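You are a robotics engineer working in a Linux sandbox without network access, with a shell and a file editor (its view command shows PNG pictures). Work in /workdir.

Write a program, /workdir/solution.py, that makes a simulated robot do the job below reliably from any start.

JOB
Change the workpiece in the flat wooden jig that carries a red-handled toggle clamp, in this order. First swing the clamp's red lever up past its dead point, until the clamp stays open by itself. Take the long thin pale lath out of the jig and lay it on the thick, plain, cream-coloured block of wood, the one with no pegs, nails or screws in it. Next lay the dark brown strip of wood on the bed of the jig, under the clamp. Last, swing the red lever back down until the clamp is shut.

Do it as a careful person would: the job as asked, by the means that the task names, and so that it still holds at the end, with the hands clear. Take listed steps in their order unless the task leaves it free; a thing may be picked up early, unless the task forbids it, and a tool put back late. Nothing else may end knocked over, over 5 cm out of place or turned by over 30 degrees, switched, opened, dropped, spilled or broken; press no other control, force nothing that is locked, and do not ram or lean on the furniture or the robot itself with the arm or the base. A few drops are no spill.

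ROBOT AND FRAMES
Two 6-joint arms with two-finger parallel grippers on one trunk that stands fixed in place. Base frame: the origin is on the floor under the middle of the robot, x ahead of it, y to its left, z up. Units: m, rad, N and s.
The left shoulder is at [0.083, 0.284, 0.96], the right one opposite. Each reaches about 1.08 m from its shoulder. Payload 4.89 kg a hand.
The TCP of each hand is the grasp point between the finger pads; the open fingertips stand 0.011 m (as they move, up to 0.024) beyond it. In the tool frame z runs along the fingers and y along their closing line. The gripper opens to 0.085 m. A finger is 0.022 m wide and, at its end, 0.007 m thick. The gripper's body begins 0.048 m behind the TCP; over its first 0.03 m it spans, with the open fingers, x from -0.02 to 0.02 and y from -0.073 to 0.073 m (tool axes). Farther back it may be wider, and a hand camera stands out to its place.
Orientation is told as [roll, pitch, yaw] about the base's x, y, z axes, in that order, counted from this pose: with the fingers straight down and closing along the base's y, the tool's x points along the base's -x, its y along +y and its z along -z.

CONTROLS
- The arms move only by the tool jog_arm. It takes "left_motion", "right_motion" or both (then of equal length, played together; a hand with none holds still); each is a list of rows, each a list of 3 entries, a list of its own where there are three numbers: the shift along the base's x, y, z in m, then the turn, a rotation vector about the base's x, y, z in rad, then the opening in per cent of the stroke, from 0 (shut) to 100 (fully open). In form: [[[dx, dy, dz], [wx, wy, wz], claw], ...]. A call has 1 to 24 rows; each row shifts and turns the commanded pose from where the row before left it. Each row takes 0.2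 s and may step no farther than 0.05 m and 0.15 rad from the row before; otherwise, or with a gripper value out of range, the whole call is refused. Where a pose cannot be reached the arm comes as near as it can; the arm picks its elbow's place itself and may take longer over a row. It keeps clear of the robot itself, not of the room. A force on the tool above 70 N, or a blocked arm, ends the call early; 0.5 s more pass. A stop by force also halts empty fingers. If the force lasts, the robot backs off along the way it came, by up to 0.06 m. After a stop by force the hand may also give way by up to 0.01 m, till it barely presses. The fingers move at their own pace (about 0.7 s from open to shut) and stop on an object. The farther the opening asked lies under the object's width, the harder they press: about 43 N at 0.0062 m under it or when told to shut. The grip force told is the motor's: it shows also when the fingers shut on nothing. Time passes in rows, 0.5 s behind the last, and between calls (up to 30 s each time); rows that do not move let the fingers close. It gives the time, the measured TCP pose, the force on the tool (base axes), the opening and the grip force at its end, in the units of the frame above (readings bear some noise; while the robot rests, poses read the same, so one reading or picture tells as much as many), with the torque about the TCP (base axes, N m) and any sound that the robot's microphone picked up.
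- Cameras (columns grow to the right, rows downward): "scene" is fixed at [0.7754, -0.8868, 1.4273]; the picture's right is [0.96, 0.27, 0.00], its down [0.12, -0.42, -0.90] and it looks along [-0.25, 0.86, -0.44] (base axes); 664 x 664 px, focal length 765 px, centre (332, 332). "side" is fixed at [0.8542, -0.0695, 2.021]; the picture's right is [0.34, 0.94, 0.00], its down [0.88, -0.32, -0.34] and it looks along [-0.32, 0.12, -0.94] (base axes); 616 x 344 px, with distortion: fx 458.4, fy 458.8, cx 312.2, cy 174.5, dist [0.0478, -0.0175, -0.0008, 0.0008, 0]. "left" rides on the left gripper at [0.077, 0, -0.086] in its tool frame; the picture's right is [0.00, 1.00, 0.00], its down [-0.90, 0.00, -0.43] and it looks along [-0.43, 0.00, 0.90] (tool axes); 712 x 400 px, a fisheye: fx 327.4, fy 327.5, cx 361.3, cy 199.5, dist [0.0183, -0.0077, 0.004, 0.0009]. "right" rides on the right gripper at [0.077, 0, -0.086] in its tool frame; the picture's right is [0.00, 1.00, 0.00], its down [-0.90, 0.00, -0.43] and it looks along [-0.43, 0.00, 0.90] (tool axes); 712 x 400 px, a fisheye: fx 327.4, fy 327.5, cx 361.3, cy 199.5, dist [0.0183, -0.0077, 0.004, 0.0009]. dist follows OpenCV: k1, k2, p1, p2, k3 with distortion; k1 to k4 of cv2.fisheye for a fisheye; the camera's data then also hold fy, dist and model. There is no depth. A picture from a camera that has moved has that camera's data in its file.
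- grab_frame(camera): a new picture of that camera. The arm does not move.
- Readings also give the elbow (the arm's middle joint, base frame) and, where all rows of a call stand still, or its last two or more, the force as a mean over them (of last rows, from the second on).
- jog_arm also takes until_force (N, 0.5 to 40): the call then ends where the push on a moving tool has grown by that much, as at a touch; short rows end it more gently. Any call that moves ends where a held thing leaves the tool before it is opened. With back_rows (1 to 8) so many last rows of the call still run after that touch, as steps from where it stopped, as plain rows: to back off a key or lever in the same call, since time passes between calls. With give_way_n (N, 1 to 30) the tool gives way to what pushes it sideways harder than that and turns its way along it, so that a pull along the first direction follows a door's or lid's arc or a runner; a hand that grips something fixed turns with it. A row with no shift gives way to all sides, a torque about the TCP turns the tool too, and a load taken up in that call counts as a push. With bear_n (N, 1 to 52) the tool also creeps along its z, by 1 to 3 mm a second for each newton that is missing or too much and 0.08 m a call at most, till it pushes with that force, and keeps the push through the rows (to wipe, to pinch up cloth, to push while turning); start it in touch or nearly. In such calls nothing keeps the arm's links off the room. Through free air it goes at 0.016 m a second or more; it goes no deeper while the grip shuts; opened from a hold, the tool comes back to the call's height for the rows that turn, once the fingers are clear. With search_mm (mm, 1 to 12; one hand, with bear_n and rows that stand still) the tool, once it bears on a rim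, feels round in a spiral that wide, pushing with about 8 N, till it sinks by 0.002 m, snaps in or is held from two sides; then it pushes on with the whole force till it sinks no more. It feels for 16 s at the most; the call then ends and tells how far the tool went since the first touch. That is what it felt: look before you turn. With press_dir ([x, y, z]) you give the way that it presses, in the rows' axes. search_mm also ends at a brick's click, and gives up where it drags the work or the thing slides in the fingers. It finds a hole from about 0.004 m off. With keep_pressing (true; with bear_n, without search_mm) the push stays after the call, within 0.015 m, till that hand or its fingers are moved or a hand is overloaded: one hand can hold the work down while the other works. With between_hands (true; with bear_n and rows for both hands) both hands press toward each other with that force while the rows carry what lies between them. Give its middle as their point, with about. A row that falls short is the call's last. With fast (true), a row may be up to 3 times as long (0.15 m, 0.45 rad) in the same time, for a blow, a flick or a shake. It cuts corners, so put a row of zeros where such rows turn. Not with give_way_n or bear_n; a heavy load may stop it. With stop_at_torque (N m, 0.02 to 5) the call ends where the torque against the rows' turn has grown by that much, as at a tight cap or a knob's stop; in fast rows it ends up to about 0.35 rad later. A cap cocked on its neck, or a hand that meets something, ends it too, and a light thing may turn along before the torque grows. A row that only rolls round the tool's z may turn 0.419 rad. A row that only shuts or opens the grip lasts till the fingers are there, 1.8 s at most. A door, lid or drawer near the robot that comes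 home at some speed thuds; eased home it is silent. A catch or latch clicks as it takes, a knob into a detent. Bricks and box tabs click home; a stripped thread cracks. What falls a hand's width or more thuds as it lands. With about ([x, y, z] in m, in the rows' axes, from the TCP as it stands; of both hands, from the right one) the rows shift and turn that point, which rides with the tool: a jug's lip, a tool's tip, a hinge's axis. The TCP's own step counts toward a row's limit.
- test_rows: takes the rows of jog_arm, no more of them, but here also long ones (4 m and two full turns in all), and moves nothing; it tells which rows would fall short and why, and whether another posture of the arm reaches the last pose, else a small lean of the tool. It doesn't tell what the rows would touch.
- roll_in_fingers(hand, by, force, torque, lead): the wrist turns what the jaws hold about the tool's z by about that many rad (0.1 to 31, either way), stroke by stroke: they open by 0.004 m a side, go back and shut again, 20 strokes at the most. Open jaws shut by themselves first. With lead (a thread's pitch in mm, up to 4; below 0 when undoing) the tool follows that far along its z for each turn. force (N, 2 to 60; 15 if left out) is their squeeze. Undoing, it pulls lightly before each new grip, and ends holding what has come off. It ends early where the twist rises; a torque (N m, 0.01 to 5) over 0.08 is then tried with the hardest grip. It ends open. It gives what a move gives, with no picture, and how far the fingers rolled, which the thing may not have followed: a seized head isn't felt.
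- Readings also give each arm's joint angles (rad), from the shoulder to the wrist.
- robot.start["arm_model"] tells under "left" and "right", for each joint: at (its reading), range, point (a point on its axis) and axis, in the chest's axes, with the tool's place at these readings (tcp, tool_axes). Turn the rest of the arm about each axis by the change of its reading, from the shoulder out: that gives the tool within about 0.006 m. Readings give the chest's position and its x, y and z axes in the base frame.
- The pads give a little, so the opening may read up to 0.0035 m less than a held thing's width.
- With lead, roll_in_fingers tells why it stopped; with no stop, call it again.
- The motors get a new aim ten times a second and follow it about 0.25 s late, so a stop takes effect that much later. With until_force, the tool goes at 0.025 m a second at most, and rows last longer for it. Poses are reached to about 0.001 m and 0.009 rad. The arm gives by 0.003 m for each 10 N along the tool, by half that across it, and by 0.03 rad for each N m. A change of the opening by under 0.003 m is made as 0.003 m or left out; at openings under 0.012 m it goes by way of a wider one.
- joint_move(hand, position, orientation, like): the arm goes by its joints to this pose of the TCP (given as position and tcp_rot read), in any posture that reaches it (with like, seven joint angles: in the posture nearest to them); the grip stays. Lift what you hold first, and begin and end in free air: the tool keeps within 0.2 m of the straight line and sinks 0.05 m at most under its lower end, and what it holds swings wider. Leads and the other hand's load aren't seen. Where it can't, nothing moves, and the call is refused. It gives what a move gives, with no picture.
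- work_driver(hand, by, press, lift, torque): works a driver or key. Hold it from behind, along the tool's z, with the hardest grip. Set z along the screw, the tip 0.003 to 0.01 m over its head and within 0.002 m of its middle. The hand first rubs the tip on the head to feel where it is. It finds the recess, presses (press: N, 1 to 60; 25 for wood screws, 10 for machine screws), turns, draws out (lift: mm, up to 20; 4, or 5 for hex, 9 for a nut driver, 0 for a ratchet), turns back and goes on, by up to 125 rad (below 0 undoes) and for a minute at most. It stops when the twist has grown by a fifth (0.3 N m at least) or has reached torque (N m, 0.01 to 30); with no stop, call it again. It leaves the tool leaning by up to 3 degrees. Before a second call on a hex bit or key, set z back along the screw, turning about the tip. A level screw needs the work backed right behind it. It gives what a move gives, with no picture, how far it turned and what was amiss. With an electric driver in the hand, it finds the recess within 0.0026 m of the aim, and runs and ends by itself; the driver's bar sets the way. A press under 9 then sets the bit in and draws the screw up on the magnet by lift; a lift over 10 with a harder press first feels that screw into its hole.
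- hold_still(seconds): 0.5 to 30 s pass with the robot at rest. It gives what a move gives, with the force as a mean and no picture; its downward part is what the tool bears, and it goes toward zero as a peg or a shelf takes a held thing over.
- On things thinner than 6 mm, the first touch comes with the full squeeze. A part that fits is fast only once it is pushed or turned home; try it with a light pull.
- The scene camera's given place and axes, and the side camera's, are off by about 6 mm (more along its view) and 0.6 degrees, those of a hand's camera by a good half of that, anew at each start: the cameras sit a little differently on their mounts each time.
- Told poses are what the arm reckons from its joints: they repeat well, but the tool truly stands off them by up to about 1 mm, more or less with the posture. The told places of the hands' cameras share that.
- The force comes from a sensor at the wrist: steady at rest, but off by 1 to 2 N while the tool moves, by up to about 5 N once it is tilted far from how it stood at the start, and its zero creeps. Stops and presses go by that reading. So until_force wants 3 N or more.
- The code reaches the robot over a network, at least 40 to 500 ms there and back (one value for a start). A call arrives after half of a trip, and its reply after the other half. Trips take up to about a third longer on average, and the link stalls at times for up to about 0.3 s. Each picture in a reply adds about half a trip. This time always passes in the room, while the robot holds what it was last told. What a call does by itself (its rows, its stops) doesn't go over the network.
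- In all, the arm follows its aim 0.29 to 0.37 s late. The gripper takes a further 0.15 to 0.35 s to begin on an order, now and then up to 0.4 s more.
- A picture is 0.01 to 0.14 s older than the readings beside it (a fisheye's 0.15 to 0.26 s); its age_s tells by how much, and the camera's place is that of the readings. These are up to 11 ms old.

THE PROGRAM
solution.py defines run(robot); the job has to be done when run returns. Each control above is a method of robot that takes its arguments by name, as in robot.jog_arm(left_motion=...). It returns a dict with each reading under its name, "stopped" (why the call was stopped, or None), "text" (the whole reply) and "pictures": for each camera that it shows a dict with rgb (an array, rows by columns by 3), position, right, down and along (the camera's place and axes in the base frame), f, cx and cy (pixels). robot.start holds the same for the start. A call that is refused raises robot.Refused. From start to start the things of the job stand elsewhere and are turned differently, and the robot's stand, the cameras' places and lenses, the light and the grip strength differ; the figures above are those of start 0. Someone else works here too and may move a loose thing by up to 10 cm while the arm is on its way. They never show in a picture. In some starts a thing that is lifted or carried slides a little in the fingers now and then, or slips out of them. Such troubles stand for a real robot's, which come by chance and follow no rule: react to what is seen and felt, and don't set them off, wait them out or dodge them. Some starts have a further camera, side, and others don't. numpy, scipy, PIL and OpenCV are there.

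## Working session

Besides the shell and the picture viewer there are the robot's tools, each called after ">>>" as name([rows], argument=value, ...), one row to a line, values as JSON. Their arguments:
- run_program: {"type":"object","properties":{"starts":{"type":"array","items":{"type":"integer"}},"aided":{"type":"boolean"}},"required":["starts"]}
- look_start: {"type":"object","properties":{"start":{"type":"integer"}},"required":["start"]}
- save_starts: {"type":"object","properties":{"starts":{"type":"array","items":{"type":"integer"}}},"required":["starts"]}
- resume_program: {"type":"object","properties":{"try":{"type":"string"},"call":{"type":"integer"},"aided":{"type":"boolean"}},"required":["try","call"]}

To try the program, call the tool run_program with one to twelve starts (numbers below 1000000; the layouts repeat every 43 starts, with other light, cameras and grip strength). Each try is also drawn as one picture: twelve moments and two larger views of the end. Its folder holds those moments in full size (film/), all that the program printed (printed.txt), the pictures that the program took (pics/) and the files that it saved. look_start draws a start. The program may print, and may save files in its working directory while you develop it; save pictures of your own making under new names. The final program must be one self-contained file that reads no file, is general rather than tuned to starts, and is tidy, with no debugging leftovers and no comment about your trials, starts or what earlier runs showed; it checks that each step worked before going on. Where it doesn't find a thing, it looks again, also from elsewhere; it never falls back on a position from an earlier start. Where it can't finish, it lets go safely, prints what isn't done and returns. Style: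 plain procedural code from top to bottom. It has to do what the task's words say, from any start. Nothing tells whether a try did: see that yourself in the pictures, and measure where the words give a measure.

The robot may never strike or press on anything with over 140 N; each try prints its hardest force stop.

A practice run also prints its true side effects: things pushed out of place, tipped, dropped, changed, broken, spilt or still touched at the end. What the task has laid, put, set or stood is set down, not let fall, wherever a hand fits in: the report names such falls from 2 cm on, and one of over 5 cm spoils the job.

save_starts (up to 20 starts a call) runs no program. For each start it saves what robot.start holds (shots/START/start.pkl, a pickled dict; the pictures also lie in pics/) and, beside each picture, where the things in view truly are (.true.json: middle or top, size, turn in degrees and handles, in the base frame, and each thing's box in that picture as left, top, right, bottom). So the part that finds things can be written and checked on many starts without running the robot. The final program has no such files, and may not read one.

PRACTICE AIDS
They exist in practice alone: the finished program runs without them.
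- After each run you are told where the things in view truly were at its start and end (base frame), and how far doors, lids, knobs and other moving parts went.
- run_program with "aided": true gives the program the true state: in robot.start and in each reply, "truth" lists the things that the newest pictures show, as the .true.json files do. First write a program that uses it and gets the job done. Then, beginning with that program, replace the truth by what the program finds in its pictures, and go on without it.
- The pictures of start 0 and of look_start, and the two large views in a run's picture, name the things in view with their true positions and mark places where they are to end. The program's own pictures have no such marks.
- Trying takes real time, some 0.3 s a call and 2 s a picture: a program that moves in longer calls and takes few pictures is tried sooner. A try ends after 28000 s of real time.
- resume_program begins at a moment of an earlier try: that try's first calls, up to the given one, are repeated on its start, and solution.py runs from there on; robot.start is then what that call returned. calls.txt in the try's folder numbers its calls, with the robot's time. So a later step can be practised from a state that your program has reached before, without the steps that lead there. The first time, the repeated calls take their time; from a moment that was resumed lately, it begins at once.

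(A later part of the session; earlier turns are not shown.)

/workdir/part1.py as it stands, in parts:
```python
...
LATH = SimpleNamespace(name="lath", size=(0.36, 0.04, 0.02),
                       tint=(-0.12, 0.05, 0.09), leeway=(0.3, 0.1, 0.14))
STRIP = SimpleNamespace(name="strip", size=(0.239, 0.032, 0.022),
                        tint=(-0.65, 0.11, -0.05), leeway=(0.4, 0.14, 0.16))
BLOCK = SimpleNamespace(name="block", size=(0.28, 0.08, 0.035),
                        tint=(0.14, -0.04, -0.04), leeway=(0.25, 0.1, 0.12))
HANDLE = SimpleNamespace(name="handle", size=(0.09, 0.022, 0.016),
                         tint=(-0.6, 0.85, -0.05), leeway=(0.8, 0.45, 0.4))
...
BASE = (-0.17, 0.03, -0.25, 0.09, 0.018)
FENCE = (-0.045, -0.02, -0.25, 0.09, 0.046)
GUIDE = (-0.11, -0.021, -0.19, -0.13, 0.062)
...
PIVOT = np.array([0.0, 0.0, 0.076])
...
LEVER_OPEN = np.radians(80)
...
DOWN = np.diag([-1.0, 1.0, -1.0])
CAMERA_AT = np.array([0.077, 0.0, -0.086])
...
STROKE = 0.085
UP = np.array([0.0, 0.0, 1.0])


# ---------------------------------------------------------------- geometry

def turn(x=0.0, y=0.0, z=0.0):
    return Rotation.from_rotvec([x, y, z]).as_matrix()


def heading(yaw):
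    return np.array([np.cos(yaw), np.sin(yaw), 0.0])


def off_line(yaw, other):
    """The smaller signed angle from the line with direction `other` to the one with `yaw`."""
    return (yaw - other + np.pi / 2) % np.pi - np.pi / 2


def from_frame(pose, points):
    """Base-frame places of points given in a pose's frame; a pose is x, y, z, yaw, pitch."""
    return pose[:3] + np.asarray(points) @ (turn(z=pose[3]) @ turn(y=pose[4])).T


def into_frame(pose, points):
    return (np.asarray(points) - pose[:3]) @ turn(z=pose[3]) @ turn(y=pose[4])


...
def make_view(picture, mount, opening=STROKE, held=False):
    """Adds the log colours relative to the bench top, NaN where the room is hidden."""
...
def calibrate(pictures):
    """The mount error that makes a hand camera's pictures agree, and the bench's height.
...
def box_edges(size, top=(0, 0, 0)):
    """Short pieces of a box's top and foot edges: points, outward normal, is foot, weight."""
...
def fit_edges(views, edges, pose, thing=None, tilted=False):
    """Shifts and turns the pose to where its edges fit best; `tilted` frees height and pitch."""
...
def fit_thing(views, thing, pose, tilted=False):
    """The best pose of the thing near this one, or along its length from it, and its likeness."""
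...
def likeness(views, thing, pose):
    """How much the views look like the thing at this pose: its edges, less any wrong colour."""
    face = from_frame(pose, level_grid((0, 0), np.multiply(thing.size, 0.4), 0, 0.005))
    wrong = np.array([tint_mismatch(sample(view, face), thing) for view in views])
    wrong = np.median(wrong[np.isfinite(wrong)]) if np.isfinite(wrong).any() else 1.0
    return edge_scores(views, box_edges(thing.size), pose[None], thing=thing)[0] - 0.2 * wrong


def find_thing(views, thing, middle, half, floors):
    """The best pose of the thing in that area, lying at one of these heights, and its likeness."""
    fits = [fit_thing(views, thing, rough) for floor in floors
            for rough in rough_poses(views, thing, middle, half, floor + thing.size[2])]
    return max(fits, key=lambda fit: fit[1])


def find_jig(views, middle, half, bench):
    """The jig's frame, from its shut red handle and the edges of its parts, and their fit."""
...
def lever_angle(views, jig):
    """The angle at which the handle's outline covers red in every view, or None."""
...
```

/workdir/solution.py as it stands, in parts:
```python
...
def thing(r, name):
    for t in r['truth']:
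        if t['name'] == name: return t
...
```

```bash
cd /workdir && cat > part2.py <<'EOF'


# ---------------------------------------------------------------- moving the hands
# A hand's pose is x, y, z, yaw, pitch of its TCP. Its frame has z back along the fingers and
# the camera on the -x side, so a pitch below zero points the fingers away from the camera.

def tool_axes(pose):
    return turn(z=pose[3]) @ turn(y=pose[4]) @ DOWN


def hand_pose(rig, hand):
    _, pitch, yaw = rig.now[hand + "_tcp_rot"]
    return np.array([*rig.now[hand + "_position"], yaw, pitch])


def shifted(pose, shift):
    return np.r_[pose[:3] + shift, pose[3:]]


def rows_through(rig, hand, stops, pace):
    """Rows that lead the hand through these poses, with at most `pace` metres in each."""
    here = hand_pose(rig, hand)
    axes = Rotation.from_euler("xyz", rig.now[hand + "_tcp_rot"]).as_matrix() @ DOWN
    claw = float(np.clip(100 * rig.opening[hand] / STROKE, 0, 100))
    rows = []
    for stop in stops:
        way = stop - here
        count = max(np.linalg.norm(way[:3]) / pace, np.linalg.norm(way[3:]) / (3 * pace), 1)
        for pose in np.linspace(here, stop, int(np.ceil(count)) + 1)[1:]:
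            swing = Rotation.from_matrix(tool_axes(pose) @ axes.T).as_rotvec()
            rows.append([(pose - here)[:3].tolist(), swing.tolist(), claw])
            here, axes = pose, tool_axes(pose)
    return rows


def move(rig, hand, *stops, pace=0.04, **limits):
    """Moves the hand through the poses; tells whether it got there without a stop."""
    rows = rows_through(rig, hand, stops, pace)
    for first in range(0, len(rows), 24):
        rig.now = rig.robot.jog_arm(**{hand + "_motion": rows[first:first + 24]}, **limits)
        if rig.now["stopped"]:
            return False
    return True


def in_reach(rig, hand, *stops):
    reply = rig.robot.test_rows(**{hand + "_motion": rows_through(rig, hand, stops, 0.5)})
    return "fall short" not in reply["text"]


def set_fingers(rig, hand, opening):
    rig.opening[hand] = opening
    move(rig, hand, hand_pose(rig, hand))


def holds(rig, hand, width):
    return rig.opening[hand] == 0 and abs(rig.now[hand + "_opening"] - width + 0.001) < 0.005


def clear_of_jig(rig, pose):
    """The pose moved up and toward the robot, into the space where the hands travel freely."""
    x, y, z = into_frame(rig.jig, pose[:3])
    return np.r_[from_frame(rig.jig, (min(x, -0.14), y, max(z, 0.18))), pose[3:]]


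def travel(rig, hand, pose):
    """Takes the empty hand to a pose in free space, with the other hand out of its way."""
    other = "right" if hand == "left" else "left"
    if np.linalg.norm(hand_pose(rig, other)[:3] - PARK[other][:3]) > 0.03:
        move(rig, other, PARK[other])
    move(rig, hand, pose, pose, pose)


def withdraw(rig, hand):
    """Lifts the open fingers off what stands between them and leaves the work."""
    above = shifted(hand_pose(rig, hand), 0.035 * UP)
    move(rig, hand, above, pace=0.012)
    move(rig, hand, clear_of_jig(rig, above), pace=0.03)


# ---------------------------------------------------------------- looking

def snapshot(rig, hand):
    return rig.robot.grab_frame(camera=hand)["pictures"][hand]


def view_now(rig, hand):
    opening = rig.now[hand + "_opening"]
    return make_view(snapshot(rig, hand), rig.mount[hand], opening, rig.opening[hand] == 0)


def viewpoint(target, yaw, pitch, distance):
    """The hand pose whose camera has the target at that distance, well clear of the fingers."""
    camera = CAMERA_AT @ DOWN
    return np.r_[from_frame(np.r_[target, yaw, pitch], distance * np.array([-0.22, 0, 0.975]) - camera),
                 yaw, pitch]


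def survey(rig, hand):
    """Pictures the bench from five sides and calibrates the hand's camera on them."""
    pictures = []
    for shift in ((0, 0, 0), (-0.04, 0.05, 0.02), (0.02, -0.05, -0.02)):
        for pose in SURVEY[hand]:
            travel(rig, hand, shifted(np.array(pose), shift))
            pictures.append(snapshot(rig, hand))
        result = calibrate(pictures[-10:])
        if result:
            rig.mount[hand] = result[0]
            return [make_view(picture, result[0]) for picture in pictures], result[1]
    raise Unfinished(f"the {hand} camera shows too little of the bench")


def look_at(rig, target, spread=0.07, distance=0.27):
    """Two fresh views of a place on the bench, by the nearer hand."""
    hand = "left" if target[1] > -0.05 else "right"
    rig.opening[hand] = STROKE
    views = []
    for side, pitch in ((1, -0.2), (-1, 0.1)):
        aim = target + side * spread * heading(rig.jig[3] + np.pi / 2)
        pose = clear_of_jig(rig, viewpoint(aim, rig.jig[3], pitch, distance))
        travel(rig, hand, pose)
        views.append(view_now(rig, hand))
    return views


def floors_near(rig, thing, place, half):
    """The heights at which the thing could be lying in that area."""
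    floors = [rig.jig[2]]
    x, y, _ = into_frame(rig.jig, place)
    if BASE[0] - half < x < BASE[1] + half and BASE[2] - half < y < BASE[3] + half:
        floors.append(rig.jig[2] + BASE[4])
    if thing is not BLOCK and np.all(np.abs(into_frame(rig.block, place))[:2]
                                     < np.divide(BLOCK.size[:2], 2) + half):
        floors.append(rig.block[2])
    return floors


def locate(rig, thing, last):
    """Finds the thing anew: where it was last, then round there, then from farther off."""
    for half, spread, distance in ((0.12, 0.07, 0.27), (0.2, 0.15, 0.33), (0.35, 0.25, 0.38)):
        views = look_at(rig, last[:3], spread, distance)
        pose, score = max(fit_thing(views, thing, last),
                          find_thing(views, thing, last, (half + 0.2, half + 0.2),
                                     floors_near(rig, thing, last[:3], half)),
                          key=lambda fit: fit[1])
        tilted, tilted_score = fit_thing(views, thing, pose, tilted=True)
        if tilted_score > score + 0.05:
            pose, score = tilted, tilted_score
        note("locate", thing.name, pose, score, tilted, tilted_score)
        if score > FOUND:
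            return pose
    raise Unfinished(f"the {thing.name} is not to be seen")


def measure_lever(rig):
    rig.opening["left"] = STROKE
    for yaw in (-1.2, -0.8, 0.6):
        middle = from_frame(rig.jig, (-0.08, 0, 0.16))
        travel(rig, "left", viewpoint(middle, rig.jig[3] + yaw, -0.5, 0.33))
        angle = lever_angle([view_now(rig, "left")], rig.jig)
        note("lever", angle and np.degrees(angle))
        if angle is not None:
            return angle
    raise Unfinished("the red handle is not to be seen")


# ---------------------------------------------------------------- the lever

def on_handle(rig, angle, back=0.0):
    """The hand pose with the pads round the handle, or that far back from it."""
    pads = np.r_[from_frame(rig.jig, PIVOT + turn(y=angle) @ (-0.15, 0, 0.015)), rig.jig[3], -0.7]
    return np.r_[from_frame(pads, (0, 0, 0.005 + back)), pads[3:]]


def swing_lever(rig, start, end):
    """Takes the handle between the pads and leads it along its arc; it turns between them."""
    rig.opening["left"] = 0.048
    travel(rig, "left", on_handle(rig, start, 0.15))
    move(rig, "left", on_handle(rig, start, 0.045))
    if move(rig, "left", on_handle(rig, start), pace=0.005, until_force=10):
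        set_fingers(rig, "left", 0)
    if holds(rig, "left", HANDLE.size[1]):
        move(rig, "left", *(on_handle(rig, angle) for angle in np.linspace(start, end, 24)[1:]))
    set_fingers(rig, "left", 0.048)
    here = hand_pose(rig, "left")
    move(rig, "left", np.r_[from_frame(here, (0, 0, 0.15)), here[3:]], pace=0.025)


def set_lever(rig, angle, goal):
    """Swings the lever from its angle till it is seen to stay at the goal with the hand off it."""
    for _ in range(4):
        swing_lever(rig, angle, goal if goal else np.radians(-1.5))
        angle = measure_lever(rig)
        if abs(angle - goal) < np.radians(8 if goal else 3):
            return
    raise Unfinished(f"the lever stays at {np.degrees(angle):.0f} degrees")


# ---------------------------------------------------------------- taking and laying

def outline_in_jig(rig, thing, pose):
    """Points along the thing's two long sides, in the jig's frame."""
    length, width, _ = thing.size
    points = [(x, y, 0) for x in np.linspace(-length / 2, length / 2, 25) for y in (-width / 2, width / 2)]
    return into_frame(rig.jig, from_frame(pose, points))


def facing_left(rig, pose):
    """The same pose, told so that a hand on it has its camera to the right or toward the robot."""
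    yaw = rig.jig[3] + 0.9 + off_line(pose[3], rig.jig[3] + 0.9)
    return np.r_[pose[:3], yaw, pose[4] * np.sign(np.cos(yaw - pose[3]))]


def hand_on(thing, pose, along, lean):
    """The hand pose that grips the thing this far from its middle, the fingertips just off its floor."""
    depth = 0.0255 + 0.011 * abs(lean) - thing.size[2]
    return np.r_[from_frame(pose, (along, 0, depth)), pose[3], pose[4] - lean]


def choose_hand(rig, thing, poses, along, hands):
    """The first hand, and the least lean, that reach the thing at all these poses with room to spare."""
    for lean, hand in itertools.product((0, 0.12, 0.24, 0.34), hands):
        tilt = lean if hand == "right" else -lean
        stops = [shifted(hand_on(thing, pose, along, tilt), (0.008, 0, 0.035)) for pose in poses]
        if in_reach(rig, hand, *stops):
            return hand, tilt
    raise Unfinished(f"the {thing.name} is out of reach")


def has_moved(rig, hand, thing, pose):
    """Whether the hand's camera now shows the thing clearly better somewhere else."""
    views = [view_now(rig, hand)]
    there = likeness(views, thing, fit_edges(views, box_edges(thing.size), pose, thing))
    best, score = find_thing(views, thing, pose, (0.3, 0.3), [pose[2] - thing.size[2]])
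    note("moved?", thing.name, likeness(views, thing, pose), there, score, into_frame(pose, best[:3]))
    return score > likeness(views, thing, pose) + 0.12


def take(rig, hand, thing, pose, along, lean):
    """Grips the thing; tells whether the fingers have it."""
    grip = hand_on(thing, pose, along, lean)
    above = shifted(grip, 0.035 * UP)
    rig.opening[hand] = thing.size[1] + 0.014
    travel(rig, hand, clear_of_jig(rig, above))
    if has_moved(rig, hand, thing, pose):
        return False
    move(rig, hand, shifted(above, 0.02 * (clear_of_jig(rig, above) - above)[:3] / 0.1), above, above, pace=0.025)
    has_moved(rig, hand, thing, pose)
    if move(rig, hand, grip, pace=0.003, until_force=5):
        set_fingers(rig, hand, 0)
        if holds(rig, hand, thing.size[1]):
            return True
    let_go(rig, hand, thing)
    return False


def let_go(rig, hand, thing):
    set_fingers(rig, hand, thing.size[1] + 0.014)
    withdraw(rig, hand)


def set_down(rig, hand, pose, spare=0.006):
    """Lowers the held thing till it is borne; tells whether that happened by the pose's height."""
    return not move(rig, hand, shifted(pose, -spare * UP), pace=0.0015, until_force=4)


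def way_out(rig, thing, pose, height):
    """Poses that take the thing out from under the guide, if it is there, and up to that height."""
    x, y, _ = outline_in_jig(rig, thing, pose).T
    way = []
    if np.any((x > GUIDE[0] - 0.012) & (y < GUIDE[3] + 0.01) & (y > GUIDE[2] - 0.01)):
        pull = x[y > GUIDE[2] - 0.01].max() - GUIDE[0] + 0.014
        way = [shifted(pose, 0.004 * UP), shifted(pose, 0.004 * UP - pull * heading(rig.jig[3]))]
        pose = way[-1]
    return way + [np.r_[pose[:2], max(rig.jig[2] + height + thing.size[2], pose[2] + 0.006), pose[3], 0]]


def carry(rig, hand, thing, way, along, lean, pace=0.015):
    """Leads the held thing through these poses; tells whether it is still held."""
    arrived = move(rig, hand, *(hand_on(thing, pose, along, lean) for pose in way), pace=pace)
    return arrived and holds(rig, hand, thing.size[1])


def last_place(rig, hand, thing, pose):
    """Where to look for the thing after it has left the hand."""
    here = hand_pose(rig, hand)
    return np.r_[here[:2], pose[2], here[3], 0]


def lath_on_block(rig, lath):
    x, y, z = into_frame(rig.block, lath[:3])
    return (abs(x) < 0.035 and abs(y) < 0.014 and abs(z - LATH.size[2]) < 0.007
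            and abs(off_line(lath[3], rig.block[3])) < 0.12)


def shift_lath(rig, lath):
    """One go at carrying the lath onto the block; returns about where it is afterwards."""
    lath = facing_left(rig, lath)
    goal = shifted(facing_left(rig, rig.block), LATH.size[2] * UP)
    along = grip_offset(rig, lath)
    hand, lean = choose_hand(rig, LATH, (lath, goal), along, ("right", "left"))
    note("hand", hand, lean, along)
    if not take(rig, hand, LATH, lath, along, lean):
        return lath
    way = way_out(rig, LATH, lath, BLOCK.size[2] + 0.01)
    over = shifted(goal, 0.01 * UP)
    beside = np.r_[from_frame(over, (0, -0.075, 0)), over[3:]]
    if carry(rig, hand, LATH, way, along, lean, 0.008) and carry(rig, hand, LATH, [beside, beside, beside], along, lean):
        has_moved(rig, hand, BLOCK, rig.block)
        if carry(rig, hand, LATH, [over, over, over], along, lean):
            has_moved(rig, hand, BLOCK, rig.block)
            set_down(rig, hand, hand_on(LATH, goal, along, lean))
    lath = last_place(rig, hand, LATH, goal)
    let_go(rig, hand, LATH)
    return lath


def grip_offset(rig, pose):
    """How far along from its middle to grip a thing: in the jig, between the guide and the clamp."""
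    x, y, _ = into_frame(rig.jig, pose[:3])
    if x > GUIDE[0] - 0.03 and BASE[2] < y < BASE[3]:
        return np.clip(y, -0.095, -0.068) - y
    return 0.0


def in_jig(rig, x, y, height, yaw=np.pi / 2):
    return np.r_[from_frame(rig.jig, (x, y, height)), rig.jig[3] + yaw, 0]


def strip_under_clamp(rig, strip):
    x, y, z = into_frame(rig.jig, strip[:3])
    return (abs(x + 0.083) < 0.008 and abs(y + 0.072) < 0.025
            and abs(z - BASE[4] - STRIP.size[2]) < 0.007
            and abs(off_line(strip[3], rig.jig[3] + np.pi / 2)) < 0.1)


def shift_strip(rig, strip):
    """One go at carrying the strip onto the bed; returns about where it is afterwards."""
    strip = facing_left(rig, strip)
    lying = BASE[4] + STRIP.size[2]
    goal, front = in_jig(rig, -0.083, -0.072, lying), in_jig(rig, -0.142, -0.072, lying)
    along = grip_offset(rig, strip)
    hand, lean = choose_hand(rig, STRIP, (strip, goal), along, ("left", "right"))
    note("hand", hand, lean, along)
    if not take(rig, hand, STRIP, strip, along, lean):
        return strip
    way = way_out(rig, STRIP, strip, BASE[4] + 0.012)
    x, y, z = into_frame(rig.jig, way[-1][:3])
    yaw = strip[3] - rig.jig[3]
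    if y > BASE[3] and outline_in_jig(rig, STRIP, strip)[:, 0].max() > FENCE[0] - 0.025:
        way += [in_jig(rig, x, 0.15, z, 0), in_jig(rig, -0.19, 0.12, z, 0), in_jig(rig, -0.19, 0.12, z)]
    elif y > 0.1:
        way += [in_jig(rig, x, 0.1, z, yaw), in_jig(rig, min(x, -0.19), 0.1, z)]
    way.append(shifted(front, 0.012 * UP))
    if carry(rig, hand, STRIP, way, along, lean):
        set_down(rig, hand, hand_on(STRIP, front, along, lean))
        low = hand_pose(rig, hand)[2] - hand_on(STRIP, front, along, lean)[2]
        note("low", low)
        way = [shifted(pose, (low + 0.004) * UP) for pose in (front, goal)]
        if carry(rig, hand, STRIP, way, along, lean, 0.005):
            set_down(rig, hand, hand_on(STRIP, goal, along, lean))
    strip = last_place(rig, hand, STRIP, goal)
    let_go(rig, hand, STRIP)
    return strip


# ---------------------------------------------------------------- the job

def find_everything(rig):
    left_views, left_bench = survey(rig, "left")
    right_views, right_bench = survey(rig, "right")
    bench = (left_bench + right_bench) / 2
    views = left_views + right_views
    middle, half = (0.68, 0.05), (0.35, 0.7)
    rig.jig, score = find_jig(left_views, middle, half, bench)
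    note("jig", rig.jig, score, left_bench, right_bench, rig.mount)
    rig.block, score = find_thing(views, BLOCK, middle, half, [bench])
    note("block", rig.block, score)
    strip, score = find_thing(left_views, STRIP, middle, half, [bench])
    note("strip", strip, score)
    lath, score = fit_thing(left_views, LATH, in_jig(rig, -0.085, -0.08, BASE[4] + LATH.size[2]))
    note("lath", lath, score)
    return lath, strip


def run(robot):
    rig = SimpleNamespace(robot=robot, now=robot.start, mount={}, jig=None, block=None,
                          opening={"left": STROKE, "right": STROKE})
    try:
        lath, strip = find_everything(rig)
        set_lever(rig, 0.0, LEVER_OPEN)
        for _ in range(6):
            rig.block = locate(rig, BLOCK, rig.block)
            lath = locate(rig, LATH, lath)
            if lath_on_block(rig, lath):
                break
            lath = shift_lath(rig, lath)
        for _ in range(6):
            strip = locate(rig, STRIP, strip)
            if strip_under_clamp(rig, strip):
                break
            strip = shift_strip(rig, strip)
        set_lever(rig, LEVER_OPEN, 0.0)
    except Unfinished as trouble:
        print("Not done:", trouble)
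    travel(rig, "left", PARK["left"])
EOF
python3 - <<'EOF'
s=open('/workdir/part1.py').read()
s=s.replace('''UP = np.array([0.0, 0.0, 1.0])
''','''UP = np.array([0.0, 0.0, 1.0])

# Hand poses (x, y, z, yaw, pitch) out of the way, and for a first look over the bench.
PARK = {"left": np.array([0.38, 0.45, 1.22, 0, 0]), "right": np.array([0.38, -0.45, 1.22, 0, 0])}
SURVEY = {"left": [(0.54, 0.3, 1.2, 0, 0), (0.58, 0.15, 1.12, 0, -0.4), (0.68, 0.16, 1.18, -1.57, 0),
                   (0.62, 0.02, 1.16, 0, 0.25), (0.68, 0.1, 1.12, 1.57, 0)],
          "right": [(0.52, -0.3, 1.2, 0, 0), (0.52, -0.15, 1.12, 0, -0.4), (0.6, -0.1, 1.18, -1.57, 0),
                    (0.58, -0.05, 1.16, 0, 0.25), (0.6, -0.28, 1.12, 1.57, 0)]}
FOUND = 0.24    # the least likeness at which a thing counts as seen


class Unfinished(Exception):
    """A step of the job cannot be done."""
''')
open('/workdir/part1.py','w').write(s)
EOF
cat > devtail.py <<'EOF'


# ---- development wrapper
import traceback, json
_LOG = []
_ST = {'n': 0, 'truth': {}}
def _fmt(a):
    if isinstance(a, np.ndarray): return '[' + ' '.join('%.4f' % v for v in a.ravel()) + ']'
    if isinstance(a, (float, np.floating)): return '%.3f' % a
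    if isinstance(a, dict): return ' '.join(k + _fmt(v) for k, v in a.items())
    return str(a)
def note(*a):
    _LOG.append('  # ' + ' '.join(_fmt(x) for x in a))
class _Proxy:
    def __init__(s, r): s._r = r; s.start = r.start; s.Refused = r.Refused
    def __getattr__(s, name):
        def call(**kw):
            r = getattr(s._r, name)(**kw); _ST['n'] += 1
            h = 'left' if 'left_motion' in kw else 'right'
            if name == 'jog_arm':
                rows = kw[h + '_motion']
                extra = [l for l in r['text'].split('\n') if not l.startswith(('left_', 'right_', 'chest', 'clock', 'left joints', 'right joints'))]
                _LOG.append('%d %.1f %s n%d c%.0f %s p%s r%s F%s T%s o%.4f g%.0f %s %s' % (_ST['n'], r['clock'], h[0], len(rows), rows[-1][2], {k: v for k, v in kw.items() if 'motion' not in k} or '', r[h + '_position'], r[h + '_tcp_rot'], r[h + '_force'], r[h + '_ft_torque'], r[h + '_opening'], r[h + '_finger_force'], 'STOP ' + r['stopped'] if r['stopped'] else '', extra or ''))
            elif name == 'test_rows': _LOG.append('%d test %s %s' % (_ST['n'], h, r['text'][:100]))
            else:
                _LOG.append('%d %s %s' % (_ST['n'], name, kw))
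                for t in r.get('truth') or []:
                    if t['name'] in ('pine lath', 'maple rail', 'walnut offcut', 'toggle clamp lever'):
                        k = (t['centre'], t.get('yaw'), t.get('tilt'), t.get('now'))
                        if _ST['truth'].get(t['name']) != k: _ST['truth'][t['name']] = k; _LOG.append('  = %s %s' % (t['name'], k))
            return r
        return call
_run = run
def run(robot):
    try: _run(_Proxy(robot))
    except Exception: _LOG.append(traceback.format_exc()); print(traceback.format_exc()[-600:])
    finally: open('log.txt', 'w').write('\n'.join(_LOG) + '\n')
EOF
cat part1.py part2.py devtail.py > solution.py; python3 -c "import solution"
```

```text
(no output)
```

>>> run_program(starts=[2], aided=true)

```text
start 2: the program ran to its end; ended at 248 s after 103 calls; force stops 0; side effects: none; picture: runs/005_start2/film.png
truly, at the start (base frame, m): toggle clamp lever middle [0.714, 0.1, 0.97], turned to -0.0 degrees (shut 0.0, open 80.0); pine lath middle [0.74, 0.04, 0.908], turned -90.0 degrees; maple rail middle [0.571, -0.242, 0.897], turned 91.0 degrees; walnut offcut middle [0.666, 0.262, 0.891], turned 5.0 degrees; dowelling jig bed top [0.743, 0.02, 0.898], turned -90.0 degrees
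truly, at the end (base frame, m): toggle clamp lever middle [0.714, 0.1, 0.97], turned to -0.0 degrees (shut 0.0, open 80.0); pine lath middle [0.571, -0.243, 0.925], turned -89.0 degrees; maple rail middle [0.571, -0.242, 0.897], turned 91.0 degrees; walnut offcut middle [0.745, 0.028, 0.909], turned 90.0 degrees; dowelling jig bed top [0.743, 0.02, 0.898], turned -90.0 degrees; right joint dowel middle [0.686, 0.42, 0.943], slid to 0.0 (shut 0.0, open 0.019); left joint dowel middle [0.691, 0.52, 0.943], slid to 0.0 (shut 0.0, open 0.019); pegged oak joint middle [0.688, 0.47, 0.907], turned -93.0 degrees
truly, parts that move: toggle clamp lever turns from 0 (shut) to 80 (open) degrees: -0 at the start, -0 to 80 on the way, -0 at the end; right joint dowel slides from 0 (shut) to 19 (open) mm: 0 at the start, 0 to 0 on the way, 0 at the end; left joint dowel slides from 0 (shut) to 19 (open) mm: 0 at the start, 0 to 0 on the way, 0 at the end; toggle clamp pad slides from 0 (shut) to 5 (open) mm: -0 at the start, -0 to -0 on the way, -0 at the end; toggle clamp arm turns from 0 (shut) to 49 (open) degrees: -0 at the start, -0 to 49.5 on the way, -0 at the end; joinery bench middle drawer slides from 0 (shut) to 315 (open) mm: 0 at the start, 0 to 0 on the way, 0 at the end; right cleat screw slides from 0 (shut) to 20 (open) mm: -0 at the start, -0 to -0 on the way, -0 at the end; branding iron switch turns from 0 (shut) to 50 (open) degrees: -0 at the start, -0 to -0 on the way, -0 at the end
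```

```bash
cd /workdir; ls runs/005_start2; sed -n '24,200p' runs/005_start2/log.txt | grep -v grab_frame | sed 's/ T\[[^]]*\]//' | cut -c1-230
```

```text
calls.txt
film
film.png
log.txt
pics
printed.txt
solution.py
21 47.5 r n16 c100  p[0.6, -0.2792, 1.12] r[0.002, 0.004, 1.578] F[0.1, 0.3, 0.2] o0.0851 g0  
  # jig [0.8285 0.1004 0.8805 0.0016 0.0000] 0.450 0.881 0.880 left[0.0042 -0.0010 -0.0057 -0.0059 0.0060 -0.0052] right[0.0047 0.0020 0.0002 -0.0032 0.0013 0.0004]
  # block [0.5716 -0.2420 0.9155 1.5857 0.0000] 0.533
  # strip [0.6670 0.2611 0.9025 0.0879 0.0000] 0.645
  # lath [0.7405 0.0392 0.9185 1.5757 0.0000] 0.332
23 58.4 r n14 c100  p[0.3805, -0.4503, 1.2194] r[0.004, 0.0, -0.002] F[0.0, 0.2, 0.2] o0.0851 g0  
24 62.0 l n13 c56  p[0.579, 0.0997, 1.0904] r[-0.002, -0.695, -0.004] F[-2.9, -2.5, 0.7] o0.0485 g0  
25 63.6 l n3 c56  p[0.6456, 0.1004, 1.0099] r[-0.002, -0.7, 0.007] F[-3.0, -3.0, 1.3] o0.0485 g0  
26 66.6 l n10 c56 {'until_force': 10} p[0.6764, 0.1, 0.9752] r[-0.003, -0.702, 0.007] F[-2.6, -3.3, 1.4] o0.0485 g0  
27 68.5 l n1 c0  p[0.6763, 0.0997, 0.975] r[0.007, -0.703, -0.002] F[-2.6, -6.0, 1.2] o0.0220 g28  
28 74.1 l n23 c0  p[0.8071, 0.0994, 1.107] r[0.0, -0.679, 0.0] F[-23.3, -2.8, -5.4] o0.0220 g28  
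29 76.5 l n1 c56  p[0.8071, 0.0994, 1.107] r[0.0, -0.677, 0.0] F[-2.6, -2.2, 1.6] o0.0477 g0  
30 78.7 l n6 c56  p[0.7197, 0.1008, 1.2269] r[0.0, -0.698, 0.005] F[-2.6, -3.1, 1.0] o0.0477 g0  
31 82.2 l n13 c100  p[0.7082, 0.2017, 1.2504] r[0.002, -0.503, -1.197] F[1.5, -0.4, -1.5] o0.0851 g0  
  = toggle clamp lever ([0.822, 0.1, 1.071], None, None, 80.0)
  # lever 79.500
33 86.0 l n11 c100  p[0.3808, 0.45, 1.2195] r[-0.003, -0.002, 0.002] F[0.1, 0.0, 0.5] o0.0851 g0  
34 89.2 r n11 c100  p[0.5542, -0.1715, 1.0923] r[-0.007, -0.203, -0.004] F[0.4, -0.7, -0.3] o0.0851 g0  
36 91.8 r n6 c100  p[0.6066, -0.3125, 1.0897] r[0.004, 0.103, 0.004] F[-0.4, 0.1, 0.0] o0.0851 g0  
  # locate block [0.5713 -0.2425 0.9155 1.5857 0.0000] 0.561 [0.5707 -0.2419 0.9146 1.5753 0.0083] 0.565
38 96.4 r n8 c100  p[0.3803, -0.4496, 1.22] r[0.0, -0.011, -0.001] F[0.2, 0.0, -0.1] o0.0851 g0  
39 100.2 l n14 c100  p[0.6872, 0.1095, 1.0961] r[-0.005, -0.201, 0.002] F[-0.9, -0.6, 0.2] o0.0851 g0  
41 102.8 l n6 c100  p[0.6892, -0.0309, 1.0928] r[0.0, 0.103, 0.0] F[0.9, 1.1, -0.1] o0.0851 g0  
  # locate lath [0.7405 0.0401 0.9185 1.5707 0.0000] 0.470 [0.7411 0.0401 0.9179 1.5707 0.0033] 0.474
43 test right right hand would fall short: row 2, 3 (row 2: the arm would meet the other arm; short by 0.17 m and 
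44 test left every row is in reach
  # hand left 0 -0.008
45 110.1 l n16 c64  p[0.6896, 0.0321, 1.0608] r[0.004, -0.002, 1.566] F[0.3, -0.2, 0.4] o0.0543 g0  
  # moved? lath 0.099 0.138 0.219 [-0.0500 0.0394 0.0000]
47 113.5 l n6 c64  p[0.74, 0.0327, 0.959] r[-0.005, 0.0, 1.574] F[-0.3, 0.4, 0.2] o0.0543 g0  
  # moved? lath -0.010 -0.009 0.036 [-0.0460 -0.0144 0.0000]
49 118.1 l n12 c64 {'until_force': 5} p[0.7402, 0.0328, 0.924] r[0.003, -0.002, 1.574] F[0.6, 0.8, 0.7] o0.0543 g0  
50 120.0 l n1 c0  p[0.7401, 0.0328, 0.924] r[0.004, -0.002, 1.571] F[0.4, 0.6, 1.4] o0.0401 g27  
51 123.4 l n12 c0  p[0.6843, 0.0318, 0.951] r[-0.005, 0.002, 1.571] F[0.2, 0.1, -1.5] o0.0401 g28  
52 128.6 l n21 c0  p[0.647, -0.2496, 0.9508] r[0.004, -0.001, 1.579] F[0.5, 0.6, -1.4] o0.0401 g28  
  = pine lath ([0.647, -0.243, 0.933], -89.0, 0, None)
  # moved? block 0.001 0.049 0.132 [-0.0607 -0.0991 0.0000]
54 132.2 l n8 c0  p[0.5711, -0.25, 0.9509] r[-0.005, 0.001, 1.59] F[0.8, 0.2, -1.3] o0.0401 g27  
  = pine lath ([0.572, -0.243, 0.933], -89.0, 0, None)
  # moved? block -0.200 -0.167 0.171 [-0.0198 -0.2118 0.0000]
56 135.8 l n11 c0 {'until_force': 4} p[0.5713, -0.2501, 0.9434] r[0.003, -0.002, 1.59] F[-0.1, 0.1, 0.5] o0.0401 g28 STOP stopped in row 9 (left hand): the force on the tool changed by as much as was asked; the commanded pose now 
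57 137.7 l n1 c64  p[0.5713, -0.2501, 0.9434] r[0.003, -0.002, 1.59] F[-0.2, 0.0, -0.1] o0.0543 g0  
58 139.3 l n3 c64  p[0.5711, -0.2501, 0.9789] r[-0.005, 0.0, 1.59] F[-0.3, 0.2, 0.1] o0.0543 g0  
59 141.0 l n3 c64  p[0.5712, -0.2498, 1.0598] r[0.002, -0.002, 1.59] F[0.2, 0.4, -0.4] o0.0543 g0  
60 145.8 l n19 c64  p[0.3793, 0.4489, 1.2196] r[-0.005, 0.0, -0.004] F[0.3, 0.2, -0.2] o0.0543 g0  
61 149.0 r n11 c100  p[0.5525, -0.1721, 1.0921] r[-0.002, -0.201, 0.0] F[0.1, -0.4, -0.1] o0.0851 g0  
  = pine lath ([0.571, -0.243, 0.925], -89.0, 0, None)
63 151.7 r n6 c100  p[0.6072, -0.3128, 1.0903] r[0.002, 0.101, 0.002] F[-0.5, 0.1, 0.4] o0.0851 g0  
  # locate block [0.5701 -0.2416 0.9155 1.5795 0.0000] 0.267 [0.5707 -0.2416 0.9143 1.5753 0.0083] 0.284
65 156.1 r n6 c100  p[0.5527, -0.1798, 1.1133] r[0.002, -0.197, 0.0] F[0.5, -0.3, -0.3] o0.0851 g0  
67 158.8 r n6 c100  p[0.6066, -0.3208, 1.1097] r[-0.004, 0.093, 0.002] F[-0.2, 0.4, 0.2] o0.0851 g0  
  # locate lath [0.5708 -0.2429 0.9355 1.5900 0.0000] 0.421 [0.5714 -0.2429 0.9343 1.5867 0.0000] 0.423
69 165.1 r n8 c100  p[0.3806, -0.449, 1.2199] r[0.005, 0.005, 0.002] F[0.3, 0.0, -0.3] o0.0851 g0  
70 168.3 l n11 c100  p[0.6492, 0.331, 1.0796] r[0.003, -0.206, 0.0] F[-1.0, -0.8, 0.1] o0.0851 g0  
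72 171.0 l n6 c100  p[0.6886, 0.1913, 1.0778] r[0.002, 0.099, 0.0] F[0.9, 0.9, 0.2] o0.0851 g0  
  # locate strip [0.6669 0.2616 0.9025 0.0904 0.0000] 0.626 [0.6672 0.2616 0.9013 0.0904 -0.0025] 0.632
74 test left every row is in reach
  # hand left 0 0.000
75 174.9 l n4 c54  p[0.6667, 0.2619, 1.0603] r[-0.003, 0.007, 0.092] F[0.3, 0.4, 0.1] o0.0464 g0  
  # moved? strip 0.520 0.588 0.526 [-0.0008 0.0001 0.0000]
77 178.0 l n6 c54  p[0.6673, 0.2615, 0.9404] r[0.004, -0.005, 0.093] F[0.0, -0.2, 0.4] o0.0464 g0  
  # moved? strip 0.065 0.113 0.187 [-0.0782 0.0002 0.0000]
79 182.3 l n12 c54 {'until_force': 5} p[0.6672, 0.2617, 0.9059] r[-0.005, -0.001, 0.093] F[0.1, 0.2, 0.3] o0.0464 g0  
80 184.2 l n1 c0  p[0.6674, 0.2616, 0.9062] r[0.005, -0.003, 0.092] F[0.5, 0.5, 0.9] o0.0315 g28  
81 190.0 l n24 c0  p[0.6377, 0.2197, 0.9351] r[-0.003, 0.003, 0.763] F[0.5, 0.5, -0.6] o0.0315 g28  
82 195.8 l n24 c0  p[0.6585, 0.1379, 0.9356] r[-0.002, 0.004, 1.564] F[0.1, 0.7, -0.6] o0.0315 g28  
83 198.4 l n8 c0  p[0.6867, 0.0282, 0.9357] r[-0.002, 0.004, 1.564] F[-0.1, 0.8, -1.6] o0.0315 g28  
84 200.8 l n12 c0 {'until_force': 4} p[0.687, 0.0278, 0.9284] r[-0.002, -0.002, 1.572] F[0.0, 0.0, 0.6] o0.0315 g27 STOP stopped in row 8 (left hand): the force on the tool changed by as much as was asked; the commanded pose now l
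  # low 0.004
85 204.3 l n13 c0  p[0.745, 0.0287, 0.9326] r[-0.002, -0.002, 1.572] F[0.0, 0.2, -1.1] o0.0315 g28  
86 206.3 l n10 c0 {'until_force': 4} p[0.7453, 0.0286, 0.9284] r[-0.002, -0.002, 1.574] F[0.5, -0.2, 0.7] o0.0315 g28 STOP stopped in row 6 (left hand): the force on the tool changed by as much as was asked; the commanded pose now
87 208.2 l n1 c54  p[0.7451, 0.0285, 0.9286] r[0.005, 0.003, 1.574] F[0.3, 0.0, 0.2] o0.0460 g0  
88 209.8 l n3 c54  p[0.7454, 0.0286, 0.9638] r[0.005, 0.003, 1.574] F[0.5, -0.1, -0.8] o0.0460 g0  
89 211.6 l n4 c54  p[0.6884, 0.0289, 1.0607] r[-0.005, 0.005, 1.574] F[0.2, -0.2, -0.2] o0.0460 g0  
90 215.8 l n16 c100  p[0.6883, 0.0987, 1.0972] r[0.003, -0.204, 0.0] F[-0.9, -0.8, 0.3] o0.0847 g0  
  = walnut offcut ([0.745, 0.028, 0.909], 90.0, 0, None)
92 218.4 l n6 c100  p[0.6886, -0.0418, 1.0947] r[-0.005, 0.099, 0.0] F[0.8, 0.9, -0.7] o0.0847 g0  
  # locate strip [0.7461 0.0270 0.9205 1.5740 0.0000] 0.423 [0.7467 0.0270 0.9193 1.5690 0.0100] 0.425
94 223.1 l n9 c56  p[0.7175, 0.1012, 1.2258] r[0.0, -0.695, 0.004] F[-2.1, -3.3, 1.1] o0.0481 g0  
95 224.7 l n3 c56  p[0.7849, 0.0997, 1.1448] r[-0.002, -0.702, 0.004] F[-2.1, -2.8, 1.0] o0.0481 g0  
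96 227.4 l n9 c56 {'until_force': 10} p[0.8141, 0.1006, 1.1107] r[-0.002, -0.702, 0.004] F[-2.4, -3.3, 1.1] o0.0481 g0  
97 229.3 l n1 c0  p[0.8138, 0.0992, 1.1107] r[0.005, -0.703, -0.001] F[-2.8, -5.6, 1.2] o0.0220 g28  
98 234.9 l n23 c0  p[0.6769, 0.0997, 0.9828] r[-0.005, -0.73, 0.0] F[4.4, -10.2, 21.8] o0.0220 g28  
99 237.7 l n1 c56  p[0.675, 0.1022, 0.9714] r[0.005, -0.698, 0.002] F[-2.7, -3.0, 1.1] o0.0477 g0  
100 239.8 l n6 c56  p[0.5781, 0.102, 1.0863] r[0.005, -0.698, -0.007] F[-2.5, -3.3, 0.5] o0.0477 g0  
101 243.4 l n13 c100  p[0.7095, 0.2018, 1.2492] r[-0.003, -0.499, -1.192] F[1.3, 0.5, -2.3] o0.0851 g0  
  = toggle clamp lever ([0.714, 0.1, 0.97], None, None, -0.0)
  # lever -1.000
103 247.5 l n13 c100  p[0.3793, 0.4503, 1.219] r[0.0, 0.002, -0.002] F[0.5, -0.2, -0.5] o0.0851 g0  
```

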